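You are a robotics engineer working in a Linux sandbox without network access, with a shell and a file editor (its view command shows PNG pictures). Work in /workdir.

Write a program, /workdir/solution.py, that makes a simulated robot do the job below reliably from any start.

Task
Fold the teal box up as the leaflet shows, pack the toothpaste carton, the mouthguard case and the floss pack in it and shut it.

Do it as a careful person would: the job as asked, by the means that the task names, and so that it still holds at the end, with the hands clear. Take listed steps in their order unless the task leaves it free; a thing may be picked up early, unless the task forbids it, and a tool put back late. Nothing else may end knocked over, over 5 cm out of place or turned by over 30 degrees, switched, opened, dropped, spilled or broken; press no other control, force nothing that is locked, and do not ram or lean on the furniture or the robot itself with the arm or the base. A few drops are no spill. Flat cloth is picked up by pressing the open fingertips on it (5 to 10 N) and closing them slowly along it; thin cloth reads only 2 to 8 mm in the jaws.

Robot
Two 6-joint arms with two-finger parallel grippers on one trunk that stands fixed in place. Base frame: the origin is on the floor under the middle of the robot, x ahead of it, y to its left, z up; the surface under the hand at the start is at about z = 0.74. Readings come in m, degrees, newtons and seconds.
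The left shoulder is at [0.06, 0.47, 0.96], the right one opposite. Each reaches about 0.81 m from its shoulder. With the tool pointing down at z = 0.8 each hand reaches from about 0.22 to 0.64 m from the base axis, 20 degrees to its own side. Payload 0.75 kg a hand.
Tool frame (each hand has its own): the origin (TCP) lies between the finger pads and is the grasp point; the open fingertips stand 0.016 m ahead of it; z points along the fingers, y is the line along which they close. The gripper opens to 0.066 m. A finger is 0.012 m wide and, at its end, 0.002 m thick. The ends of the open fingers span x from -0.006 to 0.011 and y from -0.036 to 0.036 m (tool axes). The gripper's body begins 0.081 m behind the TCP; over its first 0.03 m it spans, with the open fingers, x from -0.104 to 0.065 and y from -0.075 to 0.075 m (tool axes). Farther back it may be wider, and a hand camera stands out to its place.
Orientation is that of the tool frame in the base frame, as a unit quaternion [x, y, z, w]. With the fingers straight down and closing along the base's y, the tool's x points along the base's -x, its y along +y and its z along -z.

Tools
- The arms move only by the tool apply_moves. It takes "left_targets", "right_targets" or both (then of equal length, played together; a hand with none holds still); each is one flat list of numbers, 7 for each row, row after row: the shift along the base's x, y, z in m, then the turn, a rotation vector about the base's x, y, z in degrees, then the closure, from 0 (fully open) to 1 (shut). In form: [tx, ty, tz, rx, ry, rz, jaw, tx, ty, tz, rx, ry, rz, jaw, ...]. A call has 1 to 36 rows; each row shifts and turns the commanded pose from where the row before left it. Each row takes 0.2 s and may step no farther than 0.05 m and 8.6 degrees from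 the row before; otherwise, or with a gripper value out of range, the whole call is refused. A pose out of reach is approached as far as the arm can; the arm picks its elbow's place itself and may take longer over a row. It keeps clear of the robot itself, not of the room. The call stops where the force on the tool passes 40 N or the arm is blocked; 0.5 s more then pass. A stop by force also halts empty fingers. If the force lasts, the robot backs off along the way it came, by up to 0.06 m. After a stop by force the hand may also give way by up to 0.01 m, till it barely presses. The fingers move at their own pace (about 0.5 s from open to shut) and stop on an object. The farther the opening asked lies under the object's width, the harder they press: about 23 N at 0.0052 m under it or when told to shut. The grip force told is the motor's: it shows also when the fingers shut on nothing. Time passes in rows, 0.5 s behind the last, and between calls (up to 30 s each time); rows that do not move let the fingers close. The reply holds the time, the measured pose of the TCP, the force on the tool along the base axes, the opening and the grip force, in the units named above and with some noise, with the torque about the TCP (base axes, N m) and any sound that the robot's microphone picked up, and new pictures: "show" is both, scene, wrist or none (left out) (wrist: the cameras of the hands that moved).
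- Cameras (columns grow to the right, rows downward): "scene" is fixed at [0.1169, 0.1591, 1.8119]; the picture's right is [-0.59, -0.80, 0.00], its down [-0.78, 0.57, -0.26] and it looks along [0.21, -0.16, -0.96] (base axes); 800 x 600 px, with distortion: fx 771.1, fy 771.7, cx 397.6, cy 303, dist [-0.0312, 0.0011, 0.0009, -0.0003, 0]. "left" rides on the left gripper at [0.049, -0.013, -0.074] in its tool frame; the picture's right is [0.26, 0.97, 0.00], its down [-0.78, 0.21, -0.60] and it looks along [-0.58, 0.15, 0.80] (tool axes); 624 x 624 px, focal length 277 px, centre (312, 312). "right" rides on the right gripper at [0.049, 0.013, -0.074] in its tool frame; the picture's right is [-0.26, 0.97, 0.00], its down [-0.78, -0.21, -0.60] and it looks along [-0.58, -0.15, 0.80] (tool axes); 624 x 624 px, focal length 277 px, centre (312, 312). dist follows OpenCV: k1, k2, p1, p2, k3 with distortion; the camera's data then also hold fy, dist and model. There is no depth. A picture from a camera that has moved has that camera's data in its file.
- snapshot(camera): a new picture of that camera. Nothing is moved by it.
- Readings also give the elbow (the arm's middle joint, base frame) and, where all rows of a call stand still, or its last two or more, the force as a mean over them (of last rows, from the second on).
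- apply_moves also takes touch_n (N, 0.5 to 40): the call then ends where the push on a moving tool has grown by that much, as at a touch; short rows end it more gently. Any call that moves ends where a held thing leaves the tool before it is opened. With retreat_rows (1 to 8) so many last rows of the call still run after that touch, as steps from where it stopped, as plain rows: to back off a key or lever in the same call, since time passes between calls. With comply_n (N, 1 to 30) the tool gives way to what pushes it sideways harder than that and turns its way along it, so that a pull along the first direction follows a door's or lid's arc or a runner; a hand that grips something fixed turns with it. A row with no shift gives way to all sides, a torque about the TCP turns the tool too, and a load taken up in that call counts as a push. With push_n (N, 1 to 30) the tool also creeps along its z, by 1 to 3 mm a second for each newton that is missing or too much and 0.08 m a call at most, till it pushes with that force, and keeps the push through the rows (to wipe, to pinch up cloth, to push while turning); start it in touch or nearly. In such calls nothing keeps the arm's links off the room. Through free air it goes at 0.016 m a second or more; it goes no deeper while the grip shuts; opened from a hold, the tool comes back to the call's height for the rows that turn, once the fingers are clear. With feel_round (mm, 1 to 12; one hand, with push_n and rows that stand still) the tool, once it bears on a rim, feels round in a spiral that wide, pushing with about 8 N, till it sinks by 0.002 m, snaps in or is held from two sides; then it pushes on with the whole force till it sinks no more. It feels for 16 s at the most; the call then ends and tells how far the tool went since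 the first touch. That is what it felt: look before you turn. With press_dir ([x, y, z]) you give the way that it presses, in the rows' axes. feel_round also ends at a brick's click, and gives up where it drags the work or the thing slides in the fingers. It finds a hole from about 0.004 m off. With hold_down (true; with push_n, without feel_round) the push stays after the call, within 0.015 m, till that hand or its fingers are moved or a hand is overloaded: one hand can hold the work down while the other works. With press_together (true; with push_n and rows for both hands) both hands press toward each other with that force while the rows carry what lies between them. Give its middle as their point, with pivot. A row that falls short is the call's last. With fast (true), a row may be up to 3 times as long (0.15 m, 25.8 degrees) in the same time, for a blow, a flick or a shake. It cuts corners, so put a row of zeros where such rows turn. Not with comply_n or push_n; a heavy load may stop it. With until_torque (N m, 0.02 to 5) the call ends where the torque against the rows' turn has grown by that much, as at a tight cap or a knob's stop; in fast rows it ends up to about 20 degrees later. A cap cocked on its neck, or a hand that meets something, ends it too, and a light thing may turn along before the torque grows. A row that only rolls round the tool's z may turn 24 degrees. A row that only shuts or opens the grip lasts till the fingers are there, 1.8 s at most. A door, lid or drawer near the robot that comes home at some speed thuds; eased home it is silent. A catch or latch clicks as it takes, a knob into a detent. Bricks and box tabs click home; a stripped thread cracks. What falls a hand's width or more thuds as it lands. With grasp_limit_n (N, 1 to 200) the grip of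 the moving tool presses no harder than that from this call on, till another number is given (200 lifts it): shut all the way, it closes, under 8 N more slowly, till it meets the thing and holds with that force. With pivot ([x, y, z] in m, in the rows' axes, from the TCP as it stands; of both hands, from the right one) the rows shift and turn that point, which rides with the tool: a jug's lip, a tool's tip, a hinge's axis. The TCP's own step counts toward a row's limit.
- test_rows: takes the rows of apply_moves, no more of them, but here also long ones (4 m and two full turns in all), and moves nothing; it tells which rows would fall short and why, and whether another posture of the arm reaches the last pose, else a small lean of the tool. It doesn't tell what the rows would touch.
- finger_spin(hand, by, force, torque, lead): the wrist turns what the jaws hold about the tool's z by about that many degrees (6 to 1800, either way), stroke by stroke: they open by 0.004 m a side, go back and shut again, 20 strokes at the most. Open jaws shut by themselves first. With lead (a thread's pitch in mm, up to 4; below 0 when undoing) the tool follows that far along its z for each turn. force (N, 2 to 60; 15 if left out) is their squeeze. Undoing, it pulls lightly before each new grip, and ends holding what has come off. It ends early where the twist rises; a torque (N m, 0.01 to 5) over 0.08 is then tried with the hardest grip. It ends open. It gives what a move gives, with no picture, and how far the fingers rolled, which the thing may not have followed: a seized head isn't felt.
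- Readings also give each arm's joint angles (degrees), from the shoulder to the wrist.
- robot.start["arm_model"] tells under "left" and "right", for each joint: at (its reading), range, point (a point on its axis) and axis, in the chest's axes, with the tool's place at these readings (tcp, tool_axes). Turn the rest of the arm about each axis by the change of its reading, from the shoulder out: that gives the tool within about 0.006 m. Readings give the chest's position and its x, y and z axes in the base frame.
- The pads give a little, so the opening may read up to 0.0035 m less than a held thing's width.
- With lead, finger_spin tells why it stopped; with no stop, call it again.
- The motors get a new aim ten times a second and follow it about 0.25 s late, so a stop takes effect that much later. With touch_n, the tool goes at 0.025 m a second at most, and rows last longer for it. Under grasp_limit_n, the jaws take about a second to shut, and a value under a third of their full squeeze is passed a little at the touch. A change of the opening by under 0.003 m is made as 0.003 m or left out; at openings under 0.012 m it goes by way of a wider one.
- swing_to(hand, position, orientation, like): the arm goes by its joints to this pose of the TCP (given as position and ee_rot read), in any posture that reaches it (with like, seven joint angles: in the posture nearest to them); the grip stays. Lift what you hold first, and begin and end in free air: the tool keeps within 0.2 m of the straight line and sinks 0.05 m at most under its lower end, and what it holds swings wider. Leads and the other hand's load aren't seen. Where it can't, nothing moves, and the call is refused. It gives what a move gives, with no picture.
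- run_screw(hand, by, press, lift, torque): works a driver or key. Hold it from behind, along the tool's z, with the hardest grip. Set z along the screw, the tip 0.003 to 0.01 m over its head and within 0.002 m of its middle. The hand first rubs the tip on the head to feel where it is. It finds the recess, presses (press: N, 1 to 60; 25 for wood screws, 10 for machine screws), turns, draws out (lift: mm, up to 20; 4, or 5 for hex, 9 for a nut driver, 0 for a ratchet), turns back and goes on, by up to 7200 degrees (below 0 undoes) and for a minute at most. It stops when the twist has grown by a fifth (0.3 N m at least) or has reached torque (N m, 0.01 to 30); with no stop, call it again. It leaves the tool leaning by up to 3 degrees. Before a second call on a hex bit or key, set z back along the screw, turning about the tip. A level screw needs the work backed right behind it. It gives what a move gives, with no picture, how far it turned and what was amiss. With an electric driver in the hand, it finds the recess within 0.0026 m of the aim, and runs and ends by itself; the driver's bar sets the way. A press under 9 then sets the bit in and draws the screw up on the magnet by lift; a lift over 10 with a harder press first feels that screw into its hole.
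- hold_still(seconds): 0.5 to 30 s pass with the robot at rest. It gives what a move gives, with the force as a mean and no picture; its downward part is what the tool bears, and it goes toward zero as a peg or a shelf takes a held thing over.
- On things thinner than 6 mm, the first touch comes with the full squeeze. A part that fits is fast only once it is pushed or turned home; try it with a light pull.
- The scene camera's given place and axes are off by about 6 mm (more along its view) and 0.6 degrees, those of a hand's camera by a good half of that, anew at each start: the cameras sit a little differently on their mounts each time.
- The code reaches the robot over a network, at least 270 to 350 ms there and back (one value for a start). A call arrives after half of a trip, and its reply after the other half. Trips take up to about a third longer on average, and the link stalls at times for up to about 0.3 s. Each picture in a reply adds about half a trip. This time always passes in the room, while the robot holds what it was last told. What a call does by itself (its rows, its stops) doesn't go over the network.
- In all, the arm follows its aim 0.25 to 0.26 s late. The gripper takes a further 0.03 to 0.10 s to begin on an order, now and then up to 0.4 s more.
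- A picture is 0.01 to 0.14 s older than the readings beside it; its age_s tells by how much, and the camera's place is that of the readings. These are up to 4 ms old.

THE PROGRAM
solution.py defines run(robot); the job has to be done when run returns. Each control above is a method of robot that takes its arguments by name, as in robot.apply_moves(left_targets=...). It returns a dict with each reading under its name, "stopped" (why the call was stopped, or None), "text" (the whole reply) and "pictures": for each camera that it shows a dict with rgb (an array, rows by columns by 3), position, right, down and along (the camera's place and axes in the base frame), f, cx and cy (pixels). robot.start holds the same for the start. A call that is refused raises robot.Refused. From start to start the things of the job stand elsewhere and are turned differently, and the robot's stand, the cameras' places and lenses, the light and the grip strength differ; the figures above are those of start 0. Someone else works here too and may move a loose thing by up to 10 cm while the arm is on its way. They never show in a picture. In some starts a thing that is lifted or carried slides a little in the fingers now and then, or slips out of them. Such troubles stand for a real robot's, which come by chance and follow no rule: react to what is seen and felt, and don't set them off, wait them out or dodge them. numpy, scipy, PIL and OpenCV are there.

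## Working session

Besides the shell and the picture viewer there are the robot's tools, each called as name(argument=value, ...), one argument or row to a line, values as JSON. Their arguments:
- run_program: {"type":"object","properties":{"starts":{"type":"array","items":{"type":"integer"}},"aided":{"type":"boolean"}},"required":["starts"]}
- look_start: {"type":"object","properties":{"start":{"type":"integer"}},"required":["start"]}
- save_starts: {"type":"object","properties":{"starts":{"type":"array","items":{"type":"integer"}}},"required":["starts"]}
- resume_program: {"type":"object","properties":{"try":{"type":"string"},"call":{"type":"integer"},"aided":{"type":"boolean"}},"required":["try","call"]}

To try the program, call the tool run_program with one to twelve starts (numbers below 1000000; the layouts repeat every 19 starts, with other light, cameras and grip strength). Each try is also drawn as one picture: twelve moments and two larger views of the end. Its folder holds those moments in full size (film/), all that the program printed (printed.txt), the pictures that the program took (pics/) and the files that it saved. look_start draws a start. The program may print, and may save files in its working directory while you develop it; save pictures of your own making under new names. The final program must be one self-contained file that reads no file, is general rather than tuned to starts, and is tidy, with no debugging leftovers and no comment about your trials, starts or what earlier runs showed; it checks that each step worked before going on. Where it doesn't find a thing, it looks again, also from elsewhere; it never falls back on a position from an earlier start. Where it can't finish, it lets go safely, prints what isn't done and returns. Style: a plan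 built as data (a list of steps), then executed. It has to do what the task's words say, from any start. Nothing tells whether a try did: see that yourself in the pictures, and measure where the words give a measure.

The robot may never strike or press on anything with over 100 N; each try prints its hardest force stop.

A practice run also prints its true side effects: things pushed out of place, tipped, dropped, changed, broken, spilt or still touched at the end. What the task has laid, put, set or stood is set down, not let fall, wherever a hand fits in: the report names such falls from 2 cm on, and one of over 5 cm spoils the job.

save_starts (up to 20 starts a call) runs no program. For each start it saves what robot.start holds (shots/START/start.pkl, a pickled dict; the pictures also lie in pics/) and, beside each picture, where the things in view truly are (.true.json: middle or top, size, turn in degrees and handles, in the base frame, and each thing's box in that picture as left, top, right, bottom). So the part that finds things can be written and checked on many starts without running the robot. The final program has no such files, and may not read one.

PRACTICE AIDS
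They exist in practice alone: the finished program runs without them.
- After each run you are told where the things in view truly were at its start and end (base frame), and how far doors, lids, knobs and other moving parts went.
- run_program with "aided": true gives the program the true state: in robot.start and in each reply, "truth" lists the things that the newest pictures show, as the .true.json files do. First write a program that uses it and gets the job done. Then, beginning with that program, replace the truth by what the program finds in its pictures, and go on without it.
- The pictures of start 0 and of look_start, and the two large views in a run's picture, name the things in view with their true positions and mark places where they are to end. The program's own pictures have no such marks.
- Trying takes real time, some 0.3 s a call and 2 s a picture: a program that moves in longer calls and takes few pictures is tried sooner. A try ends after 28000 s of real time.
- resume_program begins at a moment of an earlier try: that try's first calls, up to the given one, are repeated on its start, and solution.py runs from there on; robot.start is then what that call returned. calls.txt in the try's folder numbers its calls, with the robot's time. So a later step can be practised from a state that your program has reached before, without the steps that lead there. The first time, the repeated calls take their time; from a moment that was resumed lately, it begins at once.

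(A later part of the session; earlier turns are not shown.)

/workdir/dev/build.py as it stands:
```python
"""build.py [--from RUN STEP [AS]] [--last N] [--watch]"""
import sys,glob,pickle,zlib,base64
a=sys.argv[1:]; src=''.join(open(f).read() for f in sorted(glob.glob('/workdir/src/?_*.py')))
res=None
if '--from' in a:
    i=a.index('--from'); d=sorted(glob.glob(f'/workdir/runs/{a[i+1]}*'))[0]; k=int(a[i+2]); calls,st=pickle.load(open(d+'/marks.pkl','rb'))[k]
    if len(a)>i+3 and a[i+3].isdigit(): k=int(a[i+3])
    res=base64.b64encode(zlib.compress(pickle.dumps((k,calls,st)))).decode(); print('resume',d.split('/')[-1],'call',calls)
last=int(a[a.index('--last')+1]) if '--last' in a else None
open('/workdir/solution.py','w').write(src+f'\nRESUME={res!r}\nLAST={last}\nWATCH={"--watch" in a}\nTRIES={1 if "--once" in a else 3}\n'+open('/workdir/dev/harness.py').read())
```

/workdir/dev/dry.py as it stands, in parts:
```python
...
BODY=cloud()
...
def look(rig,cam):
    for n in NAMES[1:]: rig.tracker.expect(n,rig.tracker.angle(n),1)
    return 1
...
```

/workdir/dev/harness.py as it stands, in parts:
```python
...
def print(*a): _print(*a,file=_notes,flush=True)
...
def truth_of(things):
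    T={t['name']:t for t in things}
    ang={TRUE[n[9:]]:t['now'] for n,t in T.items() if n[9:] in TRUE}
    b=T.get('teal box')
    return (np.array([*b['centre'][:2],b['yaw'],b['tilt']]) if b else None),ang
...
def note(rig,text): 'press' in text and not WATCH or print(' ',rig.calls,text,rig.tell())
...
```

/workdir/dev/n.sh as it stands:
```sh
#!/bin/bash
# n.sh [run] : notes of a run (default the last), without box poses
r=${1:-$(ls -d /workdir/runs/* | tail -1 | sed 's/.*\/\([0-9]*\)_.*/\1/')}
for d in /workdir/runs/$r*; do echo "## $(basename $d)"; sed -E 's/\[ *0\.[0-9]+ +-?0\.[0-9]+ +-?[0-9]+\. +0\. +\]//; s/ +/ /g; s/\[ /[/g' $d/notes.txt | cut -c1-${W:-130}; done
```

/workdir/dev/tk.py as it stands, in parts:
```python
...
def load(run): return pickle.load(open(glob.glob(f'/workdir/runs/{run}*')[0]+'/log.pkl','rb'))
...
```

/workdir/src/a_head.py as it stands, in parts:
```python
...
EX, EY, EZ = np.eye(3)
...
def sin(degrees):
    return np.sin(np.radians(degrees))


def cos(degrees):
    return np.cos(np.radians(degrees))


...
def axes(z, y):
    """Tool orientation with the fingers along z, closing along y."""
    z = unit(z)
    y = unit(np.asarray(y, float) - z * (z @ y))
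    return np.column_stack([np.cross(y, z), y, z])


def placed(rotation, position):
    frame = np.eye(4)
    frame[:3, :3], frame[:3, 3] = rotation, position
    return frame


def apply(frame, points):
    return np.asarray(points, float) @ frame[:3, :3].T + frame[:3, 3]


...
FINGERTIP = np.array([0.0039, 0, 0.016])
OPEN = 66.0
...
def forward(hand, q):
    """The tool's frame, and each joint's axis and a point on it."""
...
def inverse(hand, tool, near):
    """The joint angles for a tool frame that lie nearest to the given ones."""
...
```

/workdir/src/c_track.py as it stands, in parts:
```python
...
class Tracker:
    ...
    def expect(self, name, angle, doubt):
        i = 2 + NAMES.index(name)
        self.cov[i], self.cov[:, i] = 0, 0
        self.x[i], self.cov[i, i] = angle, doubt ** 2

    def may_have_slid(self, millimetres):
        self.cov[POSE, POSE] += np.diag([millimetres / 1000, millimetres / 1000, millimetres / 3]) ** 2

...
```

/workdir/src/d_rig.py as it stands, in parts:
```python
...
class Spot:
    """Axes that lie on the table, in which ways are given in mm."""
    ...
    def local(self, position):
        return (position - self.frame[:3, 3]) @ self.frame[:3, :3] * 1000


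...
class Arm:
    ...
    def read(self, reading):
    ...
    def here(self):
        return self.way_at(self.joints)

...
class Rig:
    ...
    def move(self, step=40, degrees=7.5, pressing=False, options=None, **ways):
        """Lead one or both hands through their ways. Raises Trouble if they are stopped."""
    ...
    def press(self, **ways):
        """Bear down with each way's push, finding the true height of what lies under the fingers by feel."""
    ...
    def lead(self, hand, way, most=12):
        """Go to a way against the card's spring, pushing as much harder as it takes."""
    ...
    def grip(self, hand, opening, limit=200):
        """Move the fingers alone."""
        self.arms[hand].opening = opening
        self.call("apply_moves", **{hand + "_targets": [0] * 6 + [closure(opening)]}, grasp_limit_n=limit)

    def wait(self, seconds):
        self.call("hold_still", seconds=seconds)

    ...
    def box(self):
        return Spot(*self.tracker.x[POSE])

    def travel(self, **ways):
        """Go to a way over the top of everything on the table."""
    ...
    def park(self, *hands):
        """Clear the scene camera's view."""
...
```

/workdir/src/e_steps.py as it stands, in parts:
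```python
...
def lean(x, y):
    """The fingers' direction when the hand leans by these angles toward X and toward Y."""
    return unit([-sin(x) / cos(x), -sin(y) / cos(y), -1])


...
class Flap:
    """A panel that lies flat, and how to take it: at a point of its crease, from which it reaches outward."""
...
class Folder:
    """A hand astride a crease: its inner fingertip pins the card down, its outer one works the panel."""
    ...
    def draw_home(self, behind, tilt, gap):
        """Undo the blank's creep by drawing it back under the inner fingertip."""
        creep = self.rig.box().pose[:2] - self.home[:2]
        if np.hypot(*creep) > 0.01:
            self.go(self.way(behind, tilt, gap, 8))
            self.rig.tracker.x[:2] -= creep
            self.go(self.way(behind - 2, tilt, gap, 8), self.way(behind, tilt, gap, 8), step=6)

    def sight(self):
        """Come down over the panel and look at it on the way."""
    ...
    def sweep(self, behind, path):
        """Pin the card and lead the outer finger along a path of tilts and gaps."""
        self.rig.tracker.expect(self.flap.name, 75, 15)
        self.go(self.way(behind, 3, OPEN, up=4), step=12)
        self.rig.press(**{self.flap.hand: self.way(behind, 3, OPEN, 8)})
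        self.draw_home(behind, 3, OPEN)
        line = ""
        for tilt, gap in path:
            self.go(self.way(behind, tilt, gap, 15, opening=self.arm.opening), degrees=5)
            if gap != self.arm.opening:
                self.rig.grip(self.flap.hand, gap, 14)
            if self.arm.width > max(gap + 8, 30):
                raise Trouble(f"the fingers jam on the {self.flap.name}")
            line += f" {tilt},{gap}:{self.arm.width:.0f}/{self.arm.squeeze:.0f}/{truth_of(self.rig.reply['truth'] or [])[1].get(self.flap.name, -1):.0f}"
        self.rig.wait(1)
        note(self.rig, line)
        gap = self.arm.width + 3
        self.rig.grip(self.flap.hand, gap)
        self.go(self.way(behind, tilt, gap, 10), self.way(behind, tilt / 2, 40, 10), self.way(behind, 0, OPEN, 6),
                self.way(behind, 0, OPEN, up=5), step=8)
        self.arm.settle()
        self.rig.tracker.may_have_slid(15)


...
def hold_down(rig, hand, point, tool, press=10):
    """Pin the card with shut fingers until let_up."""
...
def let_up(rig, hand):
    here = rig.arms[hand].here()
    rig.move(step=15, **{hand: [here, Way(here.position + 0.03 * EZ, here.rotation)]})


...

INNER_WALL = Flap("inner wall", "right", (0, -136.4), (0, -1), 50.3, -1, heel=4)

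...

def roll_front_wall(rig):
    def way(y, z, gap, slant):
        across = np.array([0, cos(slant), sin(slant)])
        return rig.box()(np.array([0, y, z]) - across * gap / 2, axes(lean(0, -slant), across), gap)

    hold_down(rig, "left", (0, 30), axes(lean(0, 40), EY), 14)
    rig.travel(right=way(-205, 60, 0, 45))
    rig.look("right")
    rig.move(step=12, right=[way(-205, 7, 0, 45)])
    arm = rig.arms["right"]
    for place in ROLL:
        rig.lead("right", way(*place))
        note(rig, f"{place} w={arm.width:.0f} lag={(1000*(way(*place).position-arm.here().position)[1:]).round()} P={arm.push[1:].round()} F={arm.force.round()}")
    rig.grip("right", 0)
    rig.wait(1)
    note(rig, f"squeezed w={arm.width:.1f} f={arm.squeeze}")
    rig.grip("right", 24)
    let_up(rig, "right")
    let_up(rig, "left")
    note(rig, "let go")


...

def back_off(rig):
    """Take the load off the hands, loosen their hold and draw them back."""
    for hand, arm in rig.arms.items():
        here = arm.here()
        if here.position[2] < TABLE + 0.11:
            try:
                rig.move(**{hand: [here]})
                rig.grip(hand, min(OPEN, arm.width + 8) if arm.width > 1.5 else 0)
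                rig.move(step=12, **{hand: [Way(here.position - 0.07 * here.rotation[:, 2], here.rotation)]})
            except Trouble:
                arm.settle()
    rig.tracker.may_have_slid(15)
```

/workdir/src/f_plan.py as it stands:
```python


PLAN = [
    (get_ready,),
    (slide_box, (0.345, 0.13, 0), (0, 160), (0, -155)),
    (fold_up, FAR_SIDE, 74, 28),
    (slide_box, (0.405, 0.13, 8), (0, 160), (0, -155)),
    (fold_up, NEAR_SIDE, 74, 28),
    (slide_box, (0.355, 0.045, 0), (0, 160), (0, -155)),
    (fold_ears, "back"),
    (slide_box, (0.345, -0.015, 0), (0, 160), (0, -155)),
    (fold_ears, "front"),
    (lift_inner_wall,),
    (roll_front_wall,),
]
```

```bash
cd /workdir && python3 - <<'E'
import re
p='src/e_steps.py'; s=open(p).read()
s=s.replace('''            line += f" {tilt},{gap}:{self.arm.width:.0f}/{self.arm.squeeze:.0f}/{truth_of(self.rig.reply['truth'] or [])[1].get(self.flap.name, -1):.0f}"
''','''            note(self.rig, f"sweep {tilt},{gap}:{self.arm.width:.0f}/{self.arm.squeeze:.0f}")
''').replace('''        self.rig.wait(1)
        note(self.rig, line)
        gap = self.arm.width + 3''','''        self.rig.wait(1)
        gap = self.arm.width + 3''').replace('''        self.draw_home(behind, 3, OPEN)
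        line = ""
''','''        self.draw_home(behind, 3, OPEN)
''')
open(p,'w').write(s)
open('src/g_probe.py','w').write('''
def probe(rig):
    folder = Folder(rig, Flap("wall top", "right", (0, -129.6), (0, -1), 57, -1))
    folder.rest = 30
    rig.tracker.expect("inner wall", 30, 6)
    folder.sight()
    rig.tracker.expect("inner wall", 30, 16)
    folder.sweep(8, [(0, OPEN), (0, 44), (0, 26), (0, 16), (0, 12), (20, 12), (35, 12), (46, 12), (46, 7)])
    note(rig, "after")
    rig.park("right")
    note(rig, "parked")
PLAN[10:] = [(probe,)]
''')
E
python3 dev/build.py --from 038_start0 10 --once
```

```text
resume 038_start0 call 327
```

resume_program(
  try="038_start0",
  call=327,
  aided=true,
)

```text
start 0: the program ran to its end; ended at 683 s after 24 calls; force stops 0; side effects: none; picture: runs/039_start0/film.png
truly, at the start (base frame, m): teal box middle [0.332, 0.114, 0.741], turned -10.0 degrees; toothpaste carton middle [0.253, -0.136, 0.753], turned -16.0 degrees; teal box inside top [0.332, 0.116, 0.743], turned -10.0 degrees; mouthguard case middle [0.487, -0.256, 0.752], turned 124.0 degrees; floss pack middle [0.434, -0.159, 0.75], turned -126.0 degrees; teal box back wall middle [0.35, 0.216, 0.741], turned to -0.0 degrees (shut 90.0, open 0.0); teal box front wall middle [0.313, 0.013, 0.741], turned to -0.0 degrees (shut 90.0, open 0.0); teal box left side middle [0.22, 0.134, 0.741], turned to -0.0 degrees (shut 90.0, open 0.0); teal box right side middle [0.443, 0.094, 0.741], turned to -0.0 degrees (shut 90.0, open 0.0); teal box wall top middle [0.308, -0.017, 0.741], turned to -0.0 degrees (shut 90.0, open 0.0); teal box left back ear middle [0.239, 0.235, 0.741], turned to 0.0 degrees (shut 90.0, open 0.0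); teal box right back ear middle [0.461, 0.195, 0.741], turned to 0.0 degrees (shut 90.0, open 0.0); teal box left front ear middle [0.202, 0.034, 0.741], turned to -0.0 degrees (shut 90.0, open 0.0); teal box right front ear middle [0.425, -0.007, 0.741], turned to -0.0 degrees (shut 90.0, open 0.0); teal box inner wall middle [0.303, -0.046, 0.741], turned to -0.0 degrees (shut 90.0, open 0.0); teal box lid middle [0.367, 0.313, 0.741], turned to 0.0 degrees (shut 90.0, open 0.0)
truly, at the end (base frame, m): teal box middle [0.358, -0.001, 0.742], turned -3.0 degrees; toothpaste carton middle [0.224, -0.175, 0.753], turned -57.0 degrees; teal box inside top [0.358, 0.0, 0.743], turned -3.0 degrees; mouthguard case middle [0.497, -0.268, 0.752], turned 121.0 degrees; floss pack middle [0.447, -0.23, 0.75], turned -52.0 degrees; new sieve middle [0.3, -0.7, 0.766], turned -90.0 degrees; teal box lid flap middle [0.372, 0.293, 0.742], turned to 0.1 degrees (shut 90.0, open 0.0)
truly, parts that move: teal box back wall turns from 90 (shut) to 0 (open) degrees: -0 at the start, -0 to 0.9 on the way, -0 at the end; teal box front wall turns from 90 (shut) to 0 (open) degrees: -0 at the start, -0.2 to 4.2 on the way, -0 at the end; teal box left side turns from 90 (shut) to 0 (open) degrees: -0 at the start, -0 to 85.8 on the way, 85.8 at the end; teal box right side turns from 90 (shut) to 0 (open) degrees: -0 at the start, -0 to 88 on the way, 85.7 at the end; teal box wall top turns from 90 (shut) to 0 (open) degrees: -0 at the start, -0.3 to 15.7 on the way, 3.7 at the end; teal box left back ear turns from 90 (shut) to 0 (open) degrees: 0 at the start, 0 to 79.2 on the way, 79.1 at the end; teal box right back ear turns from 90 (shut) to 0 (open) degrees: 0 at the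 start, 0 to 78.7 on the way, 78.6 at the end; teal box left front ear turns from 90 (shut) to 0 (open) degrees: -0 at the start, -0 to 79.4 on the way, 79.1 at the end
```

```bash
cd /workdir && dev/n.sh
```

```text
## 039_start0
== 10 probe call 327 t=643.3
 334 sweep 0,66.0:66/0 ns=86 fs=86 nfe=79 ffe=79 nbe=79 fbe=79 inner=30
 336 sweep 0,44:46/3 top=4 inner=42
 338 sweep 0,26:28/4 top=10 inner=58
 340 sweep 0,16:17/3 top=12 inner=68
 342 sweep 0,12:14/7 inner=71
 343 sweep 20,12:14/5 top=16 inner=88
 344 sweep 35,12:13/2 inner=103
 345 sweep 46,12:11/0 top=12 inner=115
 347 sweep 46,7:8/3 inner=124
 350 after top=4 inner=70
 351 parked 
== 11 END call 351 [0.359 -0.002 -3.281]
```

```bash
cd /workdir && rm src/g_probe.py && python3 - <<'E'
p='src/e_steps.py'; s=open(p).read()
s=s.replace('''INNER_WALL = Flap("inner wall", "right", (0, -136.4), (0, -1), 50.3, -1, heel=4)''','''INNER_WALL = Flap("wall top", "right", (0, -129.6), (0, -1), 57.1, -1, heel=6)''')
s=s.replace('''    rig.grip("right", 24)
    let_up(rig, "right")''','''    rig.grip("right", 24)
    note(rig, "opened")
    rig.grip("right", 50)
    let_up(rig, "right")''')
open(p,'w').write(s)
E
python3 dev/build.py --from 038_start0 9 --once
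```

```text
resume 038_start0 call 288
```

resume_program(
  try="038_start0",
  call=288,
  aided=true,
)

```text
start 0: the program ran to its end; ended at 704 s after 77 calls; force stops 0; side effects: none; picture: runs/040_start0/film.png
truly, at the start (base frame, m): teal box middle [0.332, 0.114, 0.741], turned -10.0 degrees; toothpaste carton middle [0.253, -0.136, 0.753], turned -16.0 degrees; teal box inside top [0.332, 0.116, 0.743], turned -10.0 degrees; mouthguard case middle [0.487, -0.256, 0.752], turned 124.0 degrees; floss pack middle [0.434, -0.159, 0.75], turned -126.0 degrees; teal box back wall middle [0.35, 0.216, 0.741], turned to -0.0 degrees (shut 90.0, open 0.0); teal box front wall middle [0.313, 0.013, 0.741], turned to -0.0 degrees (shut 90.0, open 0.0); teal box left side middle [0.22, 0.134, 0.741], turned to -0.0 degrees (shut 90.0, open 0.0); teal box right side middle [0.443, 0.094, 0.741], turned to -0.0 degrees (shut 90.0, open 0.0); teal box wall top middle [0.308, -0.017, 0.741], turned to -0.0 degrees (shut 90.0, open 0.0); teal box left back ear middle [0.239, 0.235, 0.741], turned to 0.0 degrees (shut 90.0, open 0.0); teal box right back ear middle [0.461, 0.195, 0.741], turned to 0.0 degrees (shut 90.0, open 0.0); teal box left front ear middle [0.202, 0.034, 0.741], turned to -0.0 degrees (shut 90.0, open 0.0); teal box right front ear middle [0.425, -0.007, 0.741], turned to -0.0 degrees (shut 90.0, open 0.0); teal box inner wall middle [0.303, -0.046, 0.741], turned to -0.0 degrees (shut 90.0, open 0.0); teal box lid middle [0.367, 0.313, 0.741], turned to 0.0 degrees (shut 90.0, open 0.0)
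truly, at the end (base frame, m): teal box middle [0.357, 0.003, 0.742], turned 2.0 degrees; toothpaste carton middle [0.224, -0.175, 0.753], turned -57.0 degrees; teal box inside top [0.357, 0.005, 0.743], turned 2.0 degrees; mouthguard case middle [0.497, -0.268, 0.752], turned 121.0 degrees; floss pack middle [0.447, -0.23, 0.75], turned -52.0 degrees; teal box inner wall middle [0.36, -0.084, 0.801], turned to 71.6 degrees (shut 90.0, open 0.0); teal box wall top middle [0.361, -0.107, 0.787], turned to 30.6 degrees (shut 90.0, open 0.0); teal box front wall middle [0.36, -0.09, 0.762], turned to 51.6 degrees (shut 90.0, open 0.0); teal box right front ear middle [0.419, -0.072, 0.77], turned to 83.8 degrees (shut 90.0, open 0.0); teal box left front ear middle [0.301, -0.075, 0.769], turned to 85.0 degrees (shut 90.0, open 0.0); teal box right back ear middle [0.414, 0.084, 0.77], turned to 78.3 degrees (shut 90.0, open 0.0); teal box right side middle [0.445, 0.006, 0.768], turned to 85.5 degrees (shut 90.0, open 0.0); teal box left back ear middle [0.295, 0.08, 0.769], turned to 78.7 degrees (shut 90.0, open 0.0); teal box left side middle [0.269, 0.0, 0.768], turned to 87.1 degrees (shut 90.0, open 0.0); teal box back wall middle [0.353, 0.106, 0.742], turned to -0.0 degrees (shut 90.0, open 0.0); teal box lid middle [0.35, 0.204, 0.741], turned to 0.0 degrees (shut 90.0, open 0.0)
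truly, parts that move: teal box back wall turns from 90 (shut) to 0 (open) degrees: -0 at the start, -0 to 3 on the way, -0 at the end; teal box front wall turns from 90 (shut) to 0 (open) degrees: -0 at the start, -0.1 to 91.1 on the way, 51.6 at the end; teal box left side turns from 90 (shut) to 0 (open) degrees: -0 at the start, -0 to 87.8 on the way, 87.1 at the end; teal box right side turns from 90 (shut) to 0 (open) degrees: -0 at the start, -0 to 87.8 on the way, 85.5 at the end; teal box wall top turns from 90 (shut) to 0 (open) degrees: -0 at the start, -0 to 58.9 on the way, 30.6 at the end; teal box left back ear turns from 90 (shut) to 0 (open) degrees: 0 at the start, 0 to 79.2 on the way, 78.7 at the end; teal box right back ear turns from 90 (shut) to 0 (open) degrees: 0 at the start, 0 to 78.7 on the way, 78.3 at the end; teal box left front ear turns from 90 (shut) to 0 (open) degrees: -0 at the start, -0 to 94.5 on the way, 85 at the end
```

```bash
cd /workdir && W=170 dev/n.sh
```

```text
## 040_start0
== 9 lift_inner_wall call 288 t=565.9
 304 w 56.7 2:57/10 8:56/12 11:56/11 14:56/10 17:56/11 24:56/12 33:53/10 42:52/10 ns=86 fs=84 nfe=79 ffe=78 nbe=79 fbe=79 top=8 inner=40
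 307 see scene 0.98 d[3.1 5.2 -0.8] top=0(25) inner=16(0)
 308 rest 25 top=0 inner=16
 320 w 59.9 2:60/7 8:59/6 11:58/6 14:58/7 17:57/6 24:56/7 33:54/7 42:50/6 top=8 inner=64
 323 see scene 0.98 d[3.1 4.8 -0.4] front=4(0) inner=50(0)
 324 rest 39 top=0 inner=31
== 10 roll_front_wall call 325 t=640.1
 327 see left 0.93 d[3.1 2.8 -0.4] inner=31(0)
 332 see right 1.00 d[3.6 3.5 -0.3] inner=31(0)
 334 (-174, 8, 0, 45) w=0 lag=[0. -0.] P=[0. 0.] F=[-10. -7. 8.] 
 335 (-160, 22, 0, 45) w=0 lag=[3. 1.] P=[0. 0.] F=[-1. -5. -8.] top=5 inner=45
 337 (-148, 45, 0, 45) w=0 lag=[1. 1.] P=[1. 3.] F=[-2. -3. -10.] front=13 top=7 inner=47
 338 (-125, 68, 0, 45) w=0 lag=[1. 2.] P=[1. 3.] F=[-1. -5. -10.] front=32 top=9 inner=52
 339 (-100, 80, 0, 45) w=0 lag=[-0. -0.] P=[1. 3.] F=[-0. -5. -7.] ns=83 fs=82 nfe=82 ffe=81 front=51
 341 (-100, 80, 48, 45) w=48 lag=[-1. -1.] P=[-2. 3.] F=[3. 1. 7.] nfe=80 ffe=79 front=48 inner=58
 342 (-72, 82, 48, 45) w=48 lag=[2. 0.] P=[-2. 3.] F=[-8. -11. 7.] ns=81 fs=79 nfe=84 ffe=83 front=64 top=11 inner=61
 343 (-47, 76, 48, 45) w=49 lag=[-0. -2.] P=[-2. 3.] F=[-9. -11. 8.] nfe=88 ffe=88 front=84 inner=58
 346 (-41, 58, 44, 25) w=45 lag=[-1. -0.] P=[-5. 1.] F=[-3. -3. 6.] front=88 inner=83
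 348 (-43, 40, 38, 10) w=39 lag=[-2. -3.] P=[-5. -3.] F=[-6. -5. 15.] fs=82 nfe=90 ffe=90 front=90 inner=106
 351 (-51, 27, 29, 3) w=30 lag=[-4. -2.] P=[-5. -11.] F=[-1. 5. 18.] ns=85 fs=85 top=28 inner=113
353 STOP stopped in row 1 (right hand): the held thing left the tool; the commanded pose is now the measured one
 355 (-59, 18, 21, 0) w=21 lag=[9. 16.] P=[-11. 1.] F=[8. 12. -9.] ns=88 fs=88 top=44 inner=121
356 STOP stopped in row 2 (right hand): the held thing left the tool; the commanded pose is now the measured one
 359 (-65, 16, 15, 0) w=16 lag=[8. 4.] P=[4. -3.] F=[-3. -9. -6.] [0.355 -0.021 3. 2. ] top=50 back=2
 361 squeezed w=8.5 f=23.2 [0.356 -0.015 2. 3. ] top=59
 362 opened [0.356 -0.017 2. 2. ] top=47 inner=115
 365 let go fs=86 nfe=85 ffe=84 front=52 top=31 inner=72 back=-0
== 11 END call 365 [0.355 -0.004 0.689]
```

```bash
cd /workdir && cat > dev/f.py <<'E'
"""f.py run first last hand: per call width, finger force, true angles"""
import sys,glob,pickle,numpy as np
np.set_printoptions(precision=1,suppress=True,linewidth=200)
L=pickle.load(open(sorted(glob.glob(f'/workdir/runs/{sys.argv[1]}*'))[0]+'/log.pkl','rb')); h=sys.argv[4]; want=sys.argv[5].split(',')
for n,r,st in L[1:]:
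    if int(sys.argv[2])<=n<=int(sys.argv[3]) and h+'_grip_width' in r:
        T={t['name'][9:]:t.get('now') for t in r.get('truth') or []}
        print(n,f"w={r[h+'_grip_width']*1000:.1f} f={r[h+'_finger_force']}",'p',np.array(r[h+'_position'])*1000,'F',np.round(r[h+'_contact_force']),[T.get(k) for k in want])
E
python3 dev/f.py 040 343 365 right "front wall,wall top,inner wall"; python3 dev/f.py 039 334 350 right "wall top,inner wall"; python3 - <<'E'
import pickle,cv2,numpy as np,glob
# look for the sharpest view of the leaflet among the saved starts
for s in (0,):
    d=pickle.load(open(f'/workdir/shots/{s}/start.pkl','rb'))
    im=d['pictures']['scene']['rgb'][...,::-1]
    cv2.imwrite('/workdir/v/a.png',cv2.resize(im[20:320,0:380],None,fx=3,fy=3,interpolation=cv2.INTER_CUBIC))
E
ls v
```

```text
343 w=48.8 f=1.1 p [355.3 -83.3 811.5] F [ -9. -11.   8.] [84.1, 9.7, 58.4]
344 w=45.5 f=1.1 p [356.3 -72.5 807.1] F [-10. -11.   6.] [88.1, 12.0, 77.6]
345 w=45.3 f=0.4 p [356.4 -72.1 807.2] F [2. 1. 7.] [88.4, 11.7, 77.7]
346 w=45.4 f=1.2 p [355.7 -73.1 804.1] F [-3. -3.  6.] [87.5, 11.7, 83.4]
347 w=39.4 f=3.4 p [355.6 -65.2 803.6] F [ -8. -11.  14.] [91.1, 7.6, 95.7]
348 w=38.8 f=1.8 p [355.6 -68.1 795.7] F [-6. -5. 15.] [90.1, 11.6, 105.9]
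349 w=33.1 f=20.6 p [355.4 -66.7 793.7] F [-11. -11.  20.] [89.5, 15.5, 110.5]
350 w=31.2 f=10.2 p [355.6 -67.8 791.3] F [-4. -1. 26.] [89.6, 18.0, 113.0]
351 w=30.5 f=3.8 p [355.8 -68.6 784.5] F [-1.  5. 18.] [89.3, 28.0, 113.3]
352 w=23.1 f=10.5 p [355.6 -71.1 775.4] F [-9. -4. 19.] [89.5, 41.6, 115.6]
353 w=21.1 f=2.0 p [353.4 -78.4 760.6] F [2. 2. 0.] [89.9, 45.7, 119.0]
354 w=20.9 f=1.3 p [352.1 -81.5 758.5] F [ 9. 15. -3.] [90.4, 45.6, 122.8]
355 w=20.8 f=1.3 p [352.  -83.4 759. ] F [ 8. 12. -9.] [90.1, 44.1, 121.0]
356 w=15.4 f=1.6 p [354.1 -87.5 766.9] F [ 2.  3. -1.] [90.3, 51.2, 120.5]
357 w=15.5 f=2.3 p [354.5 -87.7 767. ] F [ 9. 15. -6.] [90.3, 51.0, 120.5]
358 w=15.9 f=3.0 p [355.6 -87.5 767.4] F [ 2.  2. -7.] [90.3, 50.7, 120.4]
359 w=16.5 f=4.1 p [357.1 -86.2 768.9] F [-3. -9. -6.] [90.3, 49.7, 120.5]
360 w=8.4 f=22.1 p [357.5 -84.7 769.6] F [-2. -6. -8.] [90.5, 57.5, 121.8]
361 w=8.5 f=23.2 p [357.8 -83.8 770.6] F [-2. -6. -8.] [90.5, 58.9, 120.5]
362 w=22.7 f=1.6 p [356.4 -80.  771.5] F [ 5.  4. -8.] [89.5, 47.2, 114.9]
363 w=49.8 f=0.0 p [357.1 -79.2 773. ] F [ 6.  7. -6.] [56.2, 30.6, 71.8]
364 w=49.7 f=0.0 p [359.9 -77.6 808.6] F [-2. -3. -7.] [53.6, 30.6, 71.6]
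365 w=49.7 f=0.0 p [360.5 -77.1 809.8] F [-2.  0. -8.] [51.6, 30.6, 71.6]
334 w=65.6 f=0.0 p [ 349.3 -158.6  757.9] F [ 6.  8. 12.] [0.2, 29.9]
335 w=64.3 f=0.1 p [ 351.3 -153.3  757.5] F [-12. -18.  25.] [0.3, 29.9]
336 w=45.6 f=3.0 p [ 350.9 -145.6  757.4] F [-4. -7. 19.] [3.9, 41.5]
337 w=43.5 f=0.0 p [ 351.4 -144.1  757.8] F [-13. -19.  27.] [5.0, 44.3]
338 w=28.0 f=3.7 p [ 351.6 -136.8  757.2] F [-7. -7. 20.] [9.5, 58.1]
339 w=26.7 f=0.2 p [ 351.8 -136.   757.4] F [-11. -15.  24.] [10.1, 59.4]
340 w=17.4 f=3.1 p [ 351.7 -132.3  757.4] F [ -8. -10.  20.] [11.7, 67.8]
341 w=16.7 f=1.2 p [ 351.8 -131.9  757.4] F [ -9. -13.  23.] [11.7, 68.8]
342 w=14.5 f=6.7 p [ 351.8 -130.9  757.5] F [ -7. -10.  22.] [11.9, 71.1]
343 w=14.0 f=4.7 p [ 352.1 -124.8  758.7] F [ -7. -11.  18.] [15.7, 87.7]
344 w=12.7 f=2.3 p [ 351.9 -120.   757.9] F [ -8. -12.  19.] [15.7, 103.0]
345 w=11.4 f=0.2 p [ 352.1 -118.3  756.3] F [-10. -16.  20.] [12.5, 115.3]
346 w=11.3 f=0.1 p [ 352.1 -118.3  756.2] F [-12. -17.  20.] [12.5, 115.6]
347 w=8.0 f=3.4 p [ 351.8 -118.2  755.1] F [-10. -15.  20.] [11.8, 124.5]
348 w=7.8 f=2.9 p [ 351.8 -118.1  755. ] F [ -6. -12.  19.] [11.7, 125.4]
349 w=8.9 f=0.0 p [ 351.9 -118.5  755.4] F [ 2.  5. 19.] [10.2, 123.0]
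350 w=65.5 f=0.0 p [ 350.  -159.1  762.1] F [11. 12. -8.] [3.7, 70.2]
a.png
b.png
c.png
```

```bash
cd /workdir && python3 - <<'E'
p='src/e_steps.py'; s=open(p).read()
s=s.replace('''INNER_WALL = Flap("wall top", "right", (0, -129.6), (0, -1), 57.1, -1, heel=6)''','''INNER_WALL = Flap("inner wall", "right", (0, -136.4), (0, -1), 50.3, -1, heel=11)''')
a=s.index('def roll_front_wall'); b=s.index('def back_off')
s=s[:a]+'''def astride_front(rig, y, z, gap, slant):
    """The right hand at the front wall, its inner fingertip at y and z."""
    across = np.array([0, cos(slant), sin(slant)])
    return rig.box()(np.array([ROLL_X, y, z]) - across * gap / 2, axes(lean(0, -slant), across), gap)


def roll_front_wall(rig):
    hold_down(rig, "left", (0, 30), axes(lean(0, 40), EY), 14)
    rig.travel(right=astride_front(rig, -205, 60, 0, 45))
    rig.look("right")
    rig.move(step=12, right=[astride_front(rig, -205, 7, 0, 45)])
    arm = rig.arms["right"]
    rig.grip("right", 0, 15)
    for place in ROLL:
        way = astride_front(rig, *place)
        rig.lead("right", way, 6)
        note(rig, f"{place} w={arm.width:.0f}/{arm.squeeze:.0f} lag={(1000*(way.position-arm.here().position)[1:]).round()} P={arm.push[1:].round()} F={arm.force.round()}")
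    let_up(rig, "left")
    rig.grip("right", 0)
    note(rig, f"squeezed w={arm.width:.1f} f={arm.squeeze}")
    rig.grip("right", 12)
    for name, angle in (("front wall", 90), ("wall top", 57), ("inner wall", 120), ("near side", 88), ("far side", 88),
                        ("near front ear", 90), ("far front ear", 90)):
        rig.tracker.expect(name, angle, 2)
    rig.tracker.may_have_slid(5)


def click_tabs(rig):
    tool = axes(lean(-12, 15), EX)
    rig.travel(left=rig.box()((-62, -70, 110), tool, 0))
    rig.look("left")
    rig.move(step=12, left=[rig.box()((-62, -70, 78), tool, 0)])
    rig.look("left")
    rig.move(step=6, left=[rig.box()((-62, -71, 64), tool, 0)])
    arm = rig.arms["left"]
    rig.press(left=rig.box()((-62, -71, 59), tool, 0, -6 * EZ))
    for push in (10, 14, 18, 22, 26, 30):
        rig.move(pressing=True, left=[rig.box()((-62, -70, 57), tool, 0, -push * EZ)], options={"show": "wrist"})
        note(rig, f"push {push} at {rig.box().local(arm.here().position).round(1)} F={arm.force.round()}")


ROLL_X = 50
ROLL = [(-174, 8, 0, 45), (-160, 22, 0, 45), (-148, 45, 0, 45), (-125, 68, 0, 45), (-100, 80, 0, 45), (-100, 80, 48, 45),
        (-72, 82, 48, 45), (-47, 76, 48, 45), (-35, 58, 48, 25), (-30, 42, 49, 8), (-31, 32, 47, 0), (-37, 22, 41, 0), (-46, 14, 32, 0), (-58, 14, 20, 0)]


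'''+s[b:]
open(p,'w').write(s)
p='src/f_plan.py'; s=open(p).read()
s=s.replace("    (roll_front_wall,),\n","    (roll_front_wall,),\n    (click_tabs,),\n")
open(p,'w').write(s)
E
python3 dev/dry.py 2>&1 | tail -4
```

```text
8 fold_ears t=369 {}
9 lift_inner_wall t=423 {}
10 roll_front_wall t=462 {'hands': (14.0, 17)}
11 click_tabs t=477 {'hands': (0.5, 1)}
```

```bash
cd /workdir && cat > dev/cl.py <<'E'
import sys,glob,itertools
src=open('/workdir/dev/dry.py').read().split('class Fake')[0]; exec(src)
def body(hand,way,q0):
    tool=placed(way.rotation,way.position-way.rotation@FINGERTIP); q=inverse(hand,tool,q0); f=forward(hand,q)
    links=f[2][[2,3]]
    return apply(f[0],BODY),q,np.linalg.norm(f[0][:3,3]-tool[:3,3])*1000
QL=np.array([-51.8,16.3,78.8,0,85.5,-51.8]);QR=np.array([29,16.6,81.3,0,82.8,28.9])
def gap(a,b): return cKDTree(a).query(b)[0].min()*1000
E
python3 - <<'E'
exec(open('/workdir/dev/cl.py').read())
for by in (-0.005,0.02):
  box=Spot(0.352,by,0)
  for rx in (50,60):
    R,q,m=body('right',box((rx,-73,14),axes(-EZ,EY)),QR); print('right',by,rx,q.round(),round(m))
    for lx,ly,cl in ((-12,15,EX),(-20,15,EX),(-20,25,EX),(-10,25,-EX),(-10,30,EX),(-15,15,-EY),(0,30,-EX)):
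        out=[]
        for z in (59,110):
            L,q,m=body('left',box((-62,-70,z),axes(lean(lx,ly),cl)),QL); out.append(round(gap(L,R)))
            if z==59: q59,m59=q,m
        print('  ',lx,ly,cl,out,q59.round(),round(m59))
E
```

```text
right -0.005 50 [49. 48. 72.  0. 60. 49.] 0
   -12 15 [1. 0. 0.] [26, 26] [-69.  45.  69.   8.  48.  15.] 0
   -20 15 [1. 0. 0.] [35, 41] [-72.  45.  72.  20.  45.   3.] 0
   -20 25 [1. 0. 0.] [34, 40] [-71.  40.  83.  20.  29.   0.] 0
   -10 25 [-1. -0. -0.] [22, 22] [ -67.   40.   82.   -2.   31. -157.] 0
   -10 30 [1. 0. 0.] [22, 21] [-66.  39.  85.  -9.  25.  29.] 0
   -15 15 [-0. -1. -0.] [24, 41] [-71.  44.  72.  12.  45. 104.] 0
   0 30 [-1. -0. -0.] [7, 7] [ -62.   41.   83.  -26.   32. -133.] 0
right -0.005 60 [48. 49. 69.  0. 62. 48.] 0
   -12 15 [1. 0. 0.] [28, 36] [-69.  45.  69.   8.  48.  15.] 0
   -20 15 [1. 0. 0.] [39, 51] [-72.  45.  72.  20.  45.   3.] 0
   -20 25 [1. 0. 0.] [37, 49] [-71.  40.  83.  20.  29.   0.] 0
   -10 25 [-1. -0. -0.] [26, 32] [ -67.   40.   82.   -2.   31. -157.] 0
   -10 30 [1. 0. 0.] [27, 31] [-66.  39.  85.  -9.  25.  29.] 0
   -15 15 [-0. -1. -0.] [29, 51] [-71.  44.  72.  12.  45. 104.] 0
   0 30 [-1. -0. -0.] [16, 16] [ -62.   41.   83.  -26.   32. -133.] 0
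right 0.02 50 [50. 51. 64.  0. 64. 50.] 0
   -12 15 [1. 0. 0.] [26, 26] [-68.  41.  78.   8.  44.  15.] 0
   -20 15 [1. 0. 0.] [35, 41] [-71.  40.  81.  21.  41.   2.] 0
   -20 25 [1. 0. 0.] [34, 40] [-70.  36.  90.  21.  25.  -1.] 0
   -10 25 [-1. -0. -0.] [22, 22] [ -65.   36.   89.   -4.   28. -154.] 0
   -10 30 [1. 0. 0.] [22, 21] [-65.  36.  92. -12.  22.  33.] 0
   -15 15 [-0. -1. -0.] [24, 41] [-70.  40.  81.  13.  41. 104.] 0
   0 30 [-1. -0. -0.] [7, 7] [ -61.   37.   90.  -29.   30. -128.] 0
right 0.02 60 [50. 53. 62.  0. 66. 50.] 0
   -12 15 [1. 0. 0.] [28, 36] [-68.  41.  78.   8.  44.  15.] 0
   -20 15 [1. 0. 0.] [39, 51] [-71.  40.  81.  21.  41.   2.] 0
   -20 25 [1. 0. 0.] [37, 49] [-70.  36.  90.  21.  25.  -1.] 0
   -10 25 [-1. -0. -0.] [26, 32] [ -65.   36.   89.   -4.   28. -154.] 0
   -10 30 [1. 0. 0.] [27, 31] [-65.  36.  92. -12.  22.  33.] 0
   -15 15 [-0. -1. -0.] [29, 51] [-70.  40.  81.  13.  41. 104.] 0
   0 30 [-1. -0. -0.] [16, 16] [ -61.   37.   90.  -29.   30. -128.] 0
```

```bash
cd /workdir && python3 - <<'E'
p='src/e_steps.py'; s=open(p).read()
s=s.replace('''    tool = axes(lean(-12, 15), EX)
    rig.travel(left=rig.box()((-62, -70, 110), tool, 0))
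''','''    tool = axes(lean(-20, 15), EX)
    rig.travel(left=rig.box()((-62, 20, 120), tool, 0))
    rig.move(left=[rig.box()((-62, -70, 110), tool, 0)])
''').replace('hold_down(rig, "left", (0, 30), axes(lean(0, 40), EY), 14)','hold_down(rig, "left", (0, 42), axes(lean(0, 40), EY), 14)')
s=s.replace('''    let_up(rig, "left")
    rig.grip("right", 0)
''','''    rig.move(step=15, left=[rig.arms["left"].here(), rig.box()((0, 100, 75), axes(lean(0, 40), EY))])
    rig.grip("right", 0)
''')
open(p,'w').write(s)
E
python3 dev/dry.py 2>&1 | tail -3; python3 dev/build.py --from 038_start0 10 --once
```

```text
9 lift_inner_wall t=423 {}
10 roll_front_wall t=463 {'hands': (25.3, 17)}
11 click_tabs t=479 {'hands': (12.9, 1)}
resume 038_start0 call 327
```

resume_program(
  try="038_start0",
  call=327,
  aided=true,
)

```text
start 0: the program ran to its end; ended at 714 s after 43 calls; force stops 1, the hardest at 40 N; side effects: wj kit front is still touched; wj kit roll is still touched; wj kit inner is still touched; picture: runs/041_start0/film.png
truly, at the start (base frame, m): teal box middle [0.332, 0.114, 0.741], turned -10.0 degrees; toothpaste carton middle [0.253, -0.136, 0.753], turned -16.0 degrees; teal box inside top [0.332, 0.116, 0.743], turned -10.0 degrees; mouthguard case middle [0.487, -0.256, 0.752], turned 124.0 degrees; floss pack middle [0.434, -0.159, 0.75], turned -126.0 degrees; teal box back wall middle [0.35, 0.216, 0.741], turned to -0.0 degrees (shut 90.0, open 0.0); teal box front wall middle [0.313, 0.013, 0.741], turned to -0.0 degrees (shut 90.0, open 0.0); teal box left side middle [0.22, 0.134, 0.741], turned to -0.0 degrees (shut 90.0, open 0.0); teal box right side middle [0.443, 0.094, 0.741], turned to -0.0 degrees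 (shut 90.0, open 0.0); teal box wall top middle [0.308, -0.017, 0.741], turned to -0.0 degrees (shut 90.0, open 0.0); teal box left back ear middle [0.239, 0.235, 0.741], turned to 0.0 degrees (shut 90.0, open 0.0); teal box right back ear middle [0.461, 0.195, 0.741], turned to 0.0 degrees (shut 90.0, open 0.0); teal box left front ear middle [0.202, 0.034, 0.741], turned to -0.0 degrees (shut 90.0, open 0.0); teal box right front ear middle [0.425, -0.007, 0.741], turned to -0.0 degrees (shut 90.0, open 0.0); teal box inner wall middle [0.303, -0.046, 0.741], turned to -0.0 degrees (shut 90.0, open 0.0); teal box lid middle [0.367, 0.313, 0.741], turned to 0.0 degrees (shut 90.0, open 0.0)
truly, at the end (base frame, m): teal box middle [0.353, 0.003, 0.742], turned -1.0 degrees; toothpaste carton middle [0.224, -0.175, 0.753], turned -57.0 degrees; teal box inside top [0.353, 0.004, 0.743], turned -1.0 degrees; mouthguard case middle [0.497, -0.268, 0.752], turned 121.0 degrees; floss pack middle [0.447, -0.23, 0.75], turned -52.0 degrees; teal box left front ear middle [0.293, -0.069, 0.769], turned to 89.6 degrees (shut 90.0, open 0.0); teal box inner wall middle [0.351, -0.066, 0.771], turned to 107.9 degrees (shut 90.0, open 0.0); teal box front wall middle [0.351, -0.074, 0.768], turned to 89.8 degrees (shut 90.0, open 0.0); teal box wall top middle [0.351, -0.071, 0.796], turned to 69.4 degrees (shut 90.0, open 0.0); teal box right side middle [0.44, 0.001, 0.768], turned to 88.3 degrees (shut 90.0, open 0.0); teal box left side middle [0.266, 0.005, 0.768], turned to 88.3 degrees (shut 90.0, open 0.0); teal box right back ear middle [0.413, 0.08, 0.769], turned to 78.8 degrees (shut 90.0, open 0.0); teal box left back ear middle [0.296, 0.083, 0.769], turned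 to 79.0 degrees (shut 90.0, open 0.0); teal box back wall middle [0.355, 0.106, 0.742], turned to -0.2 degrees (shut 90.0, open 0.0); leaflet middle [0.645, 0.077, 0.873], turned -96.0 degrees; teal box lid middle [0.357, 0.204, 0.742], turned to 0.0 degrees (shut 90.0, open 0.0)
truly, parts that move: teal box back wall turns from 90 (shut) to 0 (open) degrees: -0 at the start, -1.1 to 0.1 on the way, -0.2 at the end; teal box front wall turns from 90 (shut) to 0 (open) degrees: -0 at the start, -0 to 91.7 on the way, 89.8 at the end; teal box left side turns from 90 (shut) to 0 (open) degrees: -0 at the start, -0 to 88.3 on the way, 88.3 at the end; teal box right side turns from 90 (shut) to 0 (open) degrees: -0 at the start, -0 to 88.3 on the way, 88.3 at the end; teal box wall top turns from 90 (shut) to 0 (open) degrees: -0 at the start, -0 to 69.8 on the way, 69.4 at the end; teal box left back ear turns from 90 (shut) to 0 (open) degrees: 0 at the start, 0 to 79.1 on the way, 79 at the end; teal box right back ear turns from 90 (shut) to 0 (open) degrees: 0 at the start, 0 to 78.9 on the way, 78.8 at the end; teal box left front ear turns from 90 (shut) to 0 (open) degrees: -0 at the start, -0 to 100.3 on the way, 89.6 at the end
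```

```bash
cd /workdir && W=170 dev/n.sh
```

```text
## 041_start0
== 10 roll_front_wall call 327 t=643.3
 333 see right 0.96 d[4. 3.8 -0.3] ns=86 fs=86 nfe=79 ffe=79 nbe=79 fbe=79 inner=30(41)
 336 (-174, 8, 0, 45) w=0/18 lag=[3. -0.] P=[0. 0.] F=[-9. -10. 7.] ns=86 fs=86 nfe=79 ffe=79 nbe=79 fbe=79 inner=33
 337 (-160, 22, 0, 45) w=0/19 lag=[2. 0.] P=[0. 0.] F=[-2. -5. -8.] front=4 top=5 inner=44
 338 (-148, 45, 0, 45) w=0/18 lag=[2. 3.] P=[0. 0.] F=[-3. -3. -10.] front=15 top=7 inner=46
 339 (-125, 68, 0, 45) w=0/18 lag=[3. 2.] P=[0. 0.] F=[-1. -6. -9.] front=35 inner=48
 340 (-100, 80, 0, 45) w=0/18 lag=[2. -0.] P=[0. 0.] F=[-2. -7. -6.] ns=83 fs=82 nfe=82 ffe=82 front=54
 341 (-100, 80, 48, 45) w=47/0 lag=[1. -2.] P=[0. 0.] F=[2. 2. 5.] 
 342 (-72, 82, 48, 45) w=47/0 lag=[2. -1.] P=[0. 0.] F=[-10. -10. 5.] fs=80 nfe=86 ffe=86 front=74
 343 (-47, 76, 48, 45) w=47/0 lag=[2. -2.] P=[0. 0.] F=[-11. -12. 6.] nfe=91 ffe=91 front=91
 346 (-35, 58, 48, 25) w=48/0 lag=[-0. -1.] P=[-1. -1.] F=[-8. -10. 5.] nfe=95 ffe=95 top=14 inner=76
 347 (-30, 42, 49, 8) w=48/1 lag=[1. -3.] P=[-1. -1.] F=[-12. -17. 6.] nfe=92 ffe=92 top=12 inner=96
 349 (-31, 32, 47, 0) w=48/2 lag=[0. -4.] P=[3. -5.] F=[-5. -9. 13.] inner=105
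 352 (-37, 22, 41, 0) w=42/4 lag=[1. -2.] P=[2. -5.] F=[-8. -13. 12.] fs=84 nfe=90 ffe=90 top=16 inner=116
353 STOP stopped in row 1 (right hand): the held thing left the tool; the commanded pose is now the measured one
 354 (-46, 14, 32, 0) w=35/12 lag=[-1. -3.] P=[2. -5.] F=[11. 11. 7.] ns=85 top=24 inner=120
 355 (-58, 14, 20, 0) w=27/11 lag=[-2. -2.] P=[2. -5.] F=[15. 17. -6.] fs=86 top=29 inner=124
 357 squeezed w=10.0 f=17.5 ns=87 top=53
== 11 click_tabs call 358 t=695.3
 366 push 10 at [-61.6 -70.3 57.8] F=[2. -9. 21.] fs=88 top=57 inner=119
 367 push 14 at [-61.2 -69.4 56.9] F=[1. -5. 23.] top=65 inner=112
 368 push 18 at [-61. -69.4 56.4] F=[2. -6. 28.] top=70 inner=108
 369 push 22 at [-61. -69.2 56.4] F=[-2. 5. 31.] 
370 STOP stopped in row 1 (left hand): the force on the tool passed its limit at 40 N (the readings are from after the stop); the commanded pose is now the mea
 370 TROUBLE stopped in row 1 (left hand): the force on the tool passed its limit at 40 N (th ['click_tabs', 'move', 'move'] 
```

```bash
cd /workdir && python3 - <<'E'
p='src/e_steps.py'; s=open(p).read()
a=s.index('    for push in (10, 14, 18'); b=s.index('ROLL_X = 50')
s=s[:a]+'''    for push, gap in ((16, 12), (16, 0), (16, 12), (20, 12), (20, 0), (24, 0), (24, 12)):
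        rig.move(pressing=True, left=[rig.box()((-62, -70, 56), tool, 0, -push * EZ)])
        rig.grip("right", gap, 10)
        note(rig, f"push {push} w={rig.arms['right'].width:.1f} at {rig.box().local(arm.here().position).round(1)} F={arm.force.round()}")
    let_up(rig, "left")
    note(rig, "left up")
    rig.grip("right", 40)
    note(rig, "opened")


'''+s[b:]
open(p,'w').write(s)
E
python3 dev/build.py --from 041_start0 11 --once
```

```text
resume 041_start0 call 358
```

resume_program(
  try="041_start0",
  call=358,
  aided=true,
)

```text
start 0: the program ran to its end; ended at 727 s after 23 calls; force stops 0; side effects: wj kit inner is still touched; picture: runs/042_start0/film.png
truly, at the start (base frame, m): teal box middle [0.332, 0.114, 0.741], turned -10.0 degrees; toothpaste carton middle [0.253, -0.136, 0.753], turned -16.0 degrees; teal box inside top [0.332, 0.116, 0.743], turned -10.0 degrees; mouthguard case middle [0.487, -0.256, 0.752], turned 124.0 degrees; floss pack middle [0.434, -0.159, 0.75], turned -126.0 degrees; teal box back wall middle [0.35, 0.216, 0.741], turned to -0.0 degrees (shut 90.0, open 0.0); teal box front wall middle [0.313, 0.013, 0.741], turned to -0.0 degrees (shut 90.0, open 0.0); teal box left side middle [0.22, 0.134, 0.741], turned to -0.0 degrees (shut 90.0, open 0.0); teal box right side middle [0.443, 0.094, 0.741], turned to -0.0 degrees (shut 90.0, open 0.0); teal box wall top middle [0.308, -0.017, 0.741], turned to -0.0 degrees (shut 90.0, open 0.0); teal box left back ear middle [0.239, 0.235, 0.741], turned to 0.0 degrees (shut 90.0, open 0.0); teal box right back ear middle [0.461, 0.195, 0.741], turned to 0.0 degrees (shut 90.0, open 0.0); teal box left front ear middle [0.202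, 0.034, 0.741], turned to -0.0 degrees (shut 90.0, open 0.0); teal box right front ear middle [0.425, -0.007, 0.741], turned to -0.0 degrees (shut 90.0, open 0.0); teal box inner wall middle [0.303, -0.046, 0.741], turned to -0.0 degrees (shut 90.0, open 0.0); teal box lid middle [0.367, 0.313, 0.741], turned to 0.0 degrees (shut 90.0, open 0.0)
truly, at the end (base frame, m): teal box middle [0.353, 0.001, 0.742], turned -2.0 degrees; toothpaste carton middle [0.224, -0.175, 0.753], turned -57.0 degrees; teal box inside top [0.353, 0.003, 0.743], turned -2.0 degrees; mouthguard case middle [0.497, -0.268, 0.752], turned 121.0 degrees; floss pack middle [0.447, -0.23, 0.75], turned -52.0 degrees; teal box inner wall middle [0.351, -0.058, 0.778], turned to 95.3 degrees (shut 90.0, open 0.0); teal box wall top middle [0.35, -0.075, 0.797], turned to 51.7 degrees (shut 90.0, open 0.0); teal box front wall middle [0.35, -0.077, 0.768], turned to 87.2 degrees (shut 90.0, open 0.0); teal box left front ear middle [0.293, -0.07, 0.769], turned to 89.4 degrees (shut 90.0, open 0.0); teal box right side middle [0.44, -0.002, 0.768], turned to 88.2 degrees (shut 90.0, open 0.0); teal box left side middle [0.266, 0.004, 0.768], turned to 88.2 degrees (shut 90.0, open 0.0); teal box right back ear middle [0.414, 0.078, 0.769], turned to 78.7 degrees (shut 90.0, open 0.0); teal box left back ear middle [0.297, 0.082, 0.769], turned to 79.0 degrees (shut 90.0, open 0.0); teal box back wall middle [0.356, 0.104, 0.742], turned to -0.0 degrees (shut 90.0, open 0.0); leaflet middle [0.645, 0.077, 0.873], turned -96.0 degrees; teal box lid middle [0.359, 0.202, 0.741], turned to 0.0 degrees (shut 90.0, open 0.0)
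truly, parts that move: teal box back wall turns from 90 (shut) to 0 (open) degrees: -0 at the start, -0.9 to 0.1 on the way, -0 at the end; teal box front wall turns from 90 (shut) to 0 (open) degrees: -0 at the start, -0 to 91.7 on the way, 87.2 at the end; teal box left side turns from 90 (shut) to 0 (open) degrees: -0 at the start, -0 to 88.3 on the way, 88.2 at the end; teal box right side turns from 90 (shut) to 0 (open) degrees: -0 at the start, -0 to 88.3 on the way, 88.2 at the end; teal box wall top turns from 90 (shut) to 0 (open) degrees: -0 at the start, -0 to 70.2 on the way, 51.7 at the end; teal box left back ear turns from 90 (shut) to 0 (open) degrees: 0 at the start, 0 to 79.1 on the way, 79 at the end; teal box right back ear turns from 90 (shut) to 0 (open) degrees: 0 at the start, 0 to 78.9 on the way, 78.7 at the end; teal box left front ear turns from 90 (shut) to 0 (open) degrees: -0 at the start, -0 to 100.3 on the way, 89.4 at the end
```

```bash
cd /workdir && W=170 dev/n.sh
```

```text
## 042_start0
== 11 click_tabs call 358 t=695.3
 361 see left 0.95 d[3. 0.4 -1.1] ns=88 fs=88 nfe=90 ffe=90 nbe=79 fbe=79 front=90 top=53(57) inner=121
 363 see left 0.98 d[2.7 0.1 -0.9] ns=88 fs=88 nfe=90 ffe=90 nbe=79 fbe=79 front=90 top=53(57) inner=121
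 367 push 16 w=10.5 at [-60.7 -70.1 57.5] F=[2. -9. 27.] ns=88 fs=88 nfe=90 ffe=90 nbe=79 fbe=79 front=90 top=70 inner=108
 369 push 16 w=9.8 at [-60.6 -70. 57.5] F=[0. -8. 28.] 
 371 push 16 w=12.8 at [-60.6 -70. 57.5] F=[1. -7. 27.] 
 373 push 20 w=12.8 at [-60.6 -69.9 57.4] F=[-2. -1. 32.] 
 375 push 20 w=9.9 at [-60.5 -69.9 57.5] F=[-3. 3. 31.] 
 377 push 24 w=9.8 at [-60.5 -69.8 57.4] F=[-5. 9. 34.] 
 379 push 24 w=12.8 at [-60.4 -69.8 57.4] F=[-4. 8. 36.] 
 380 left up top=65 inner=110
 381 opened front=87 top=52 inner=95
== 12 END call 381 [0.355 0.002 -2.851]
```

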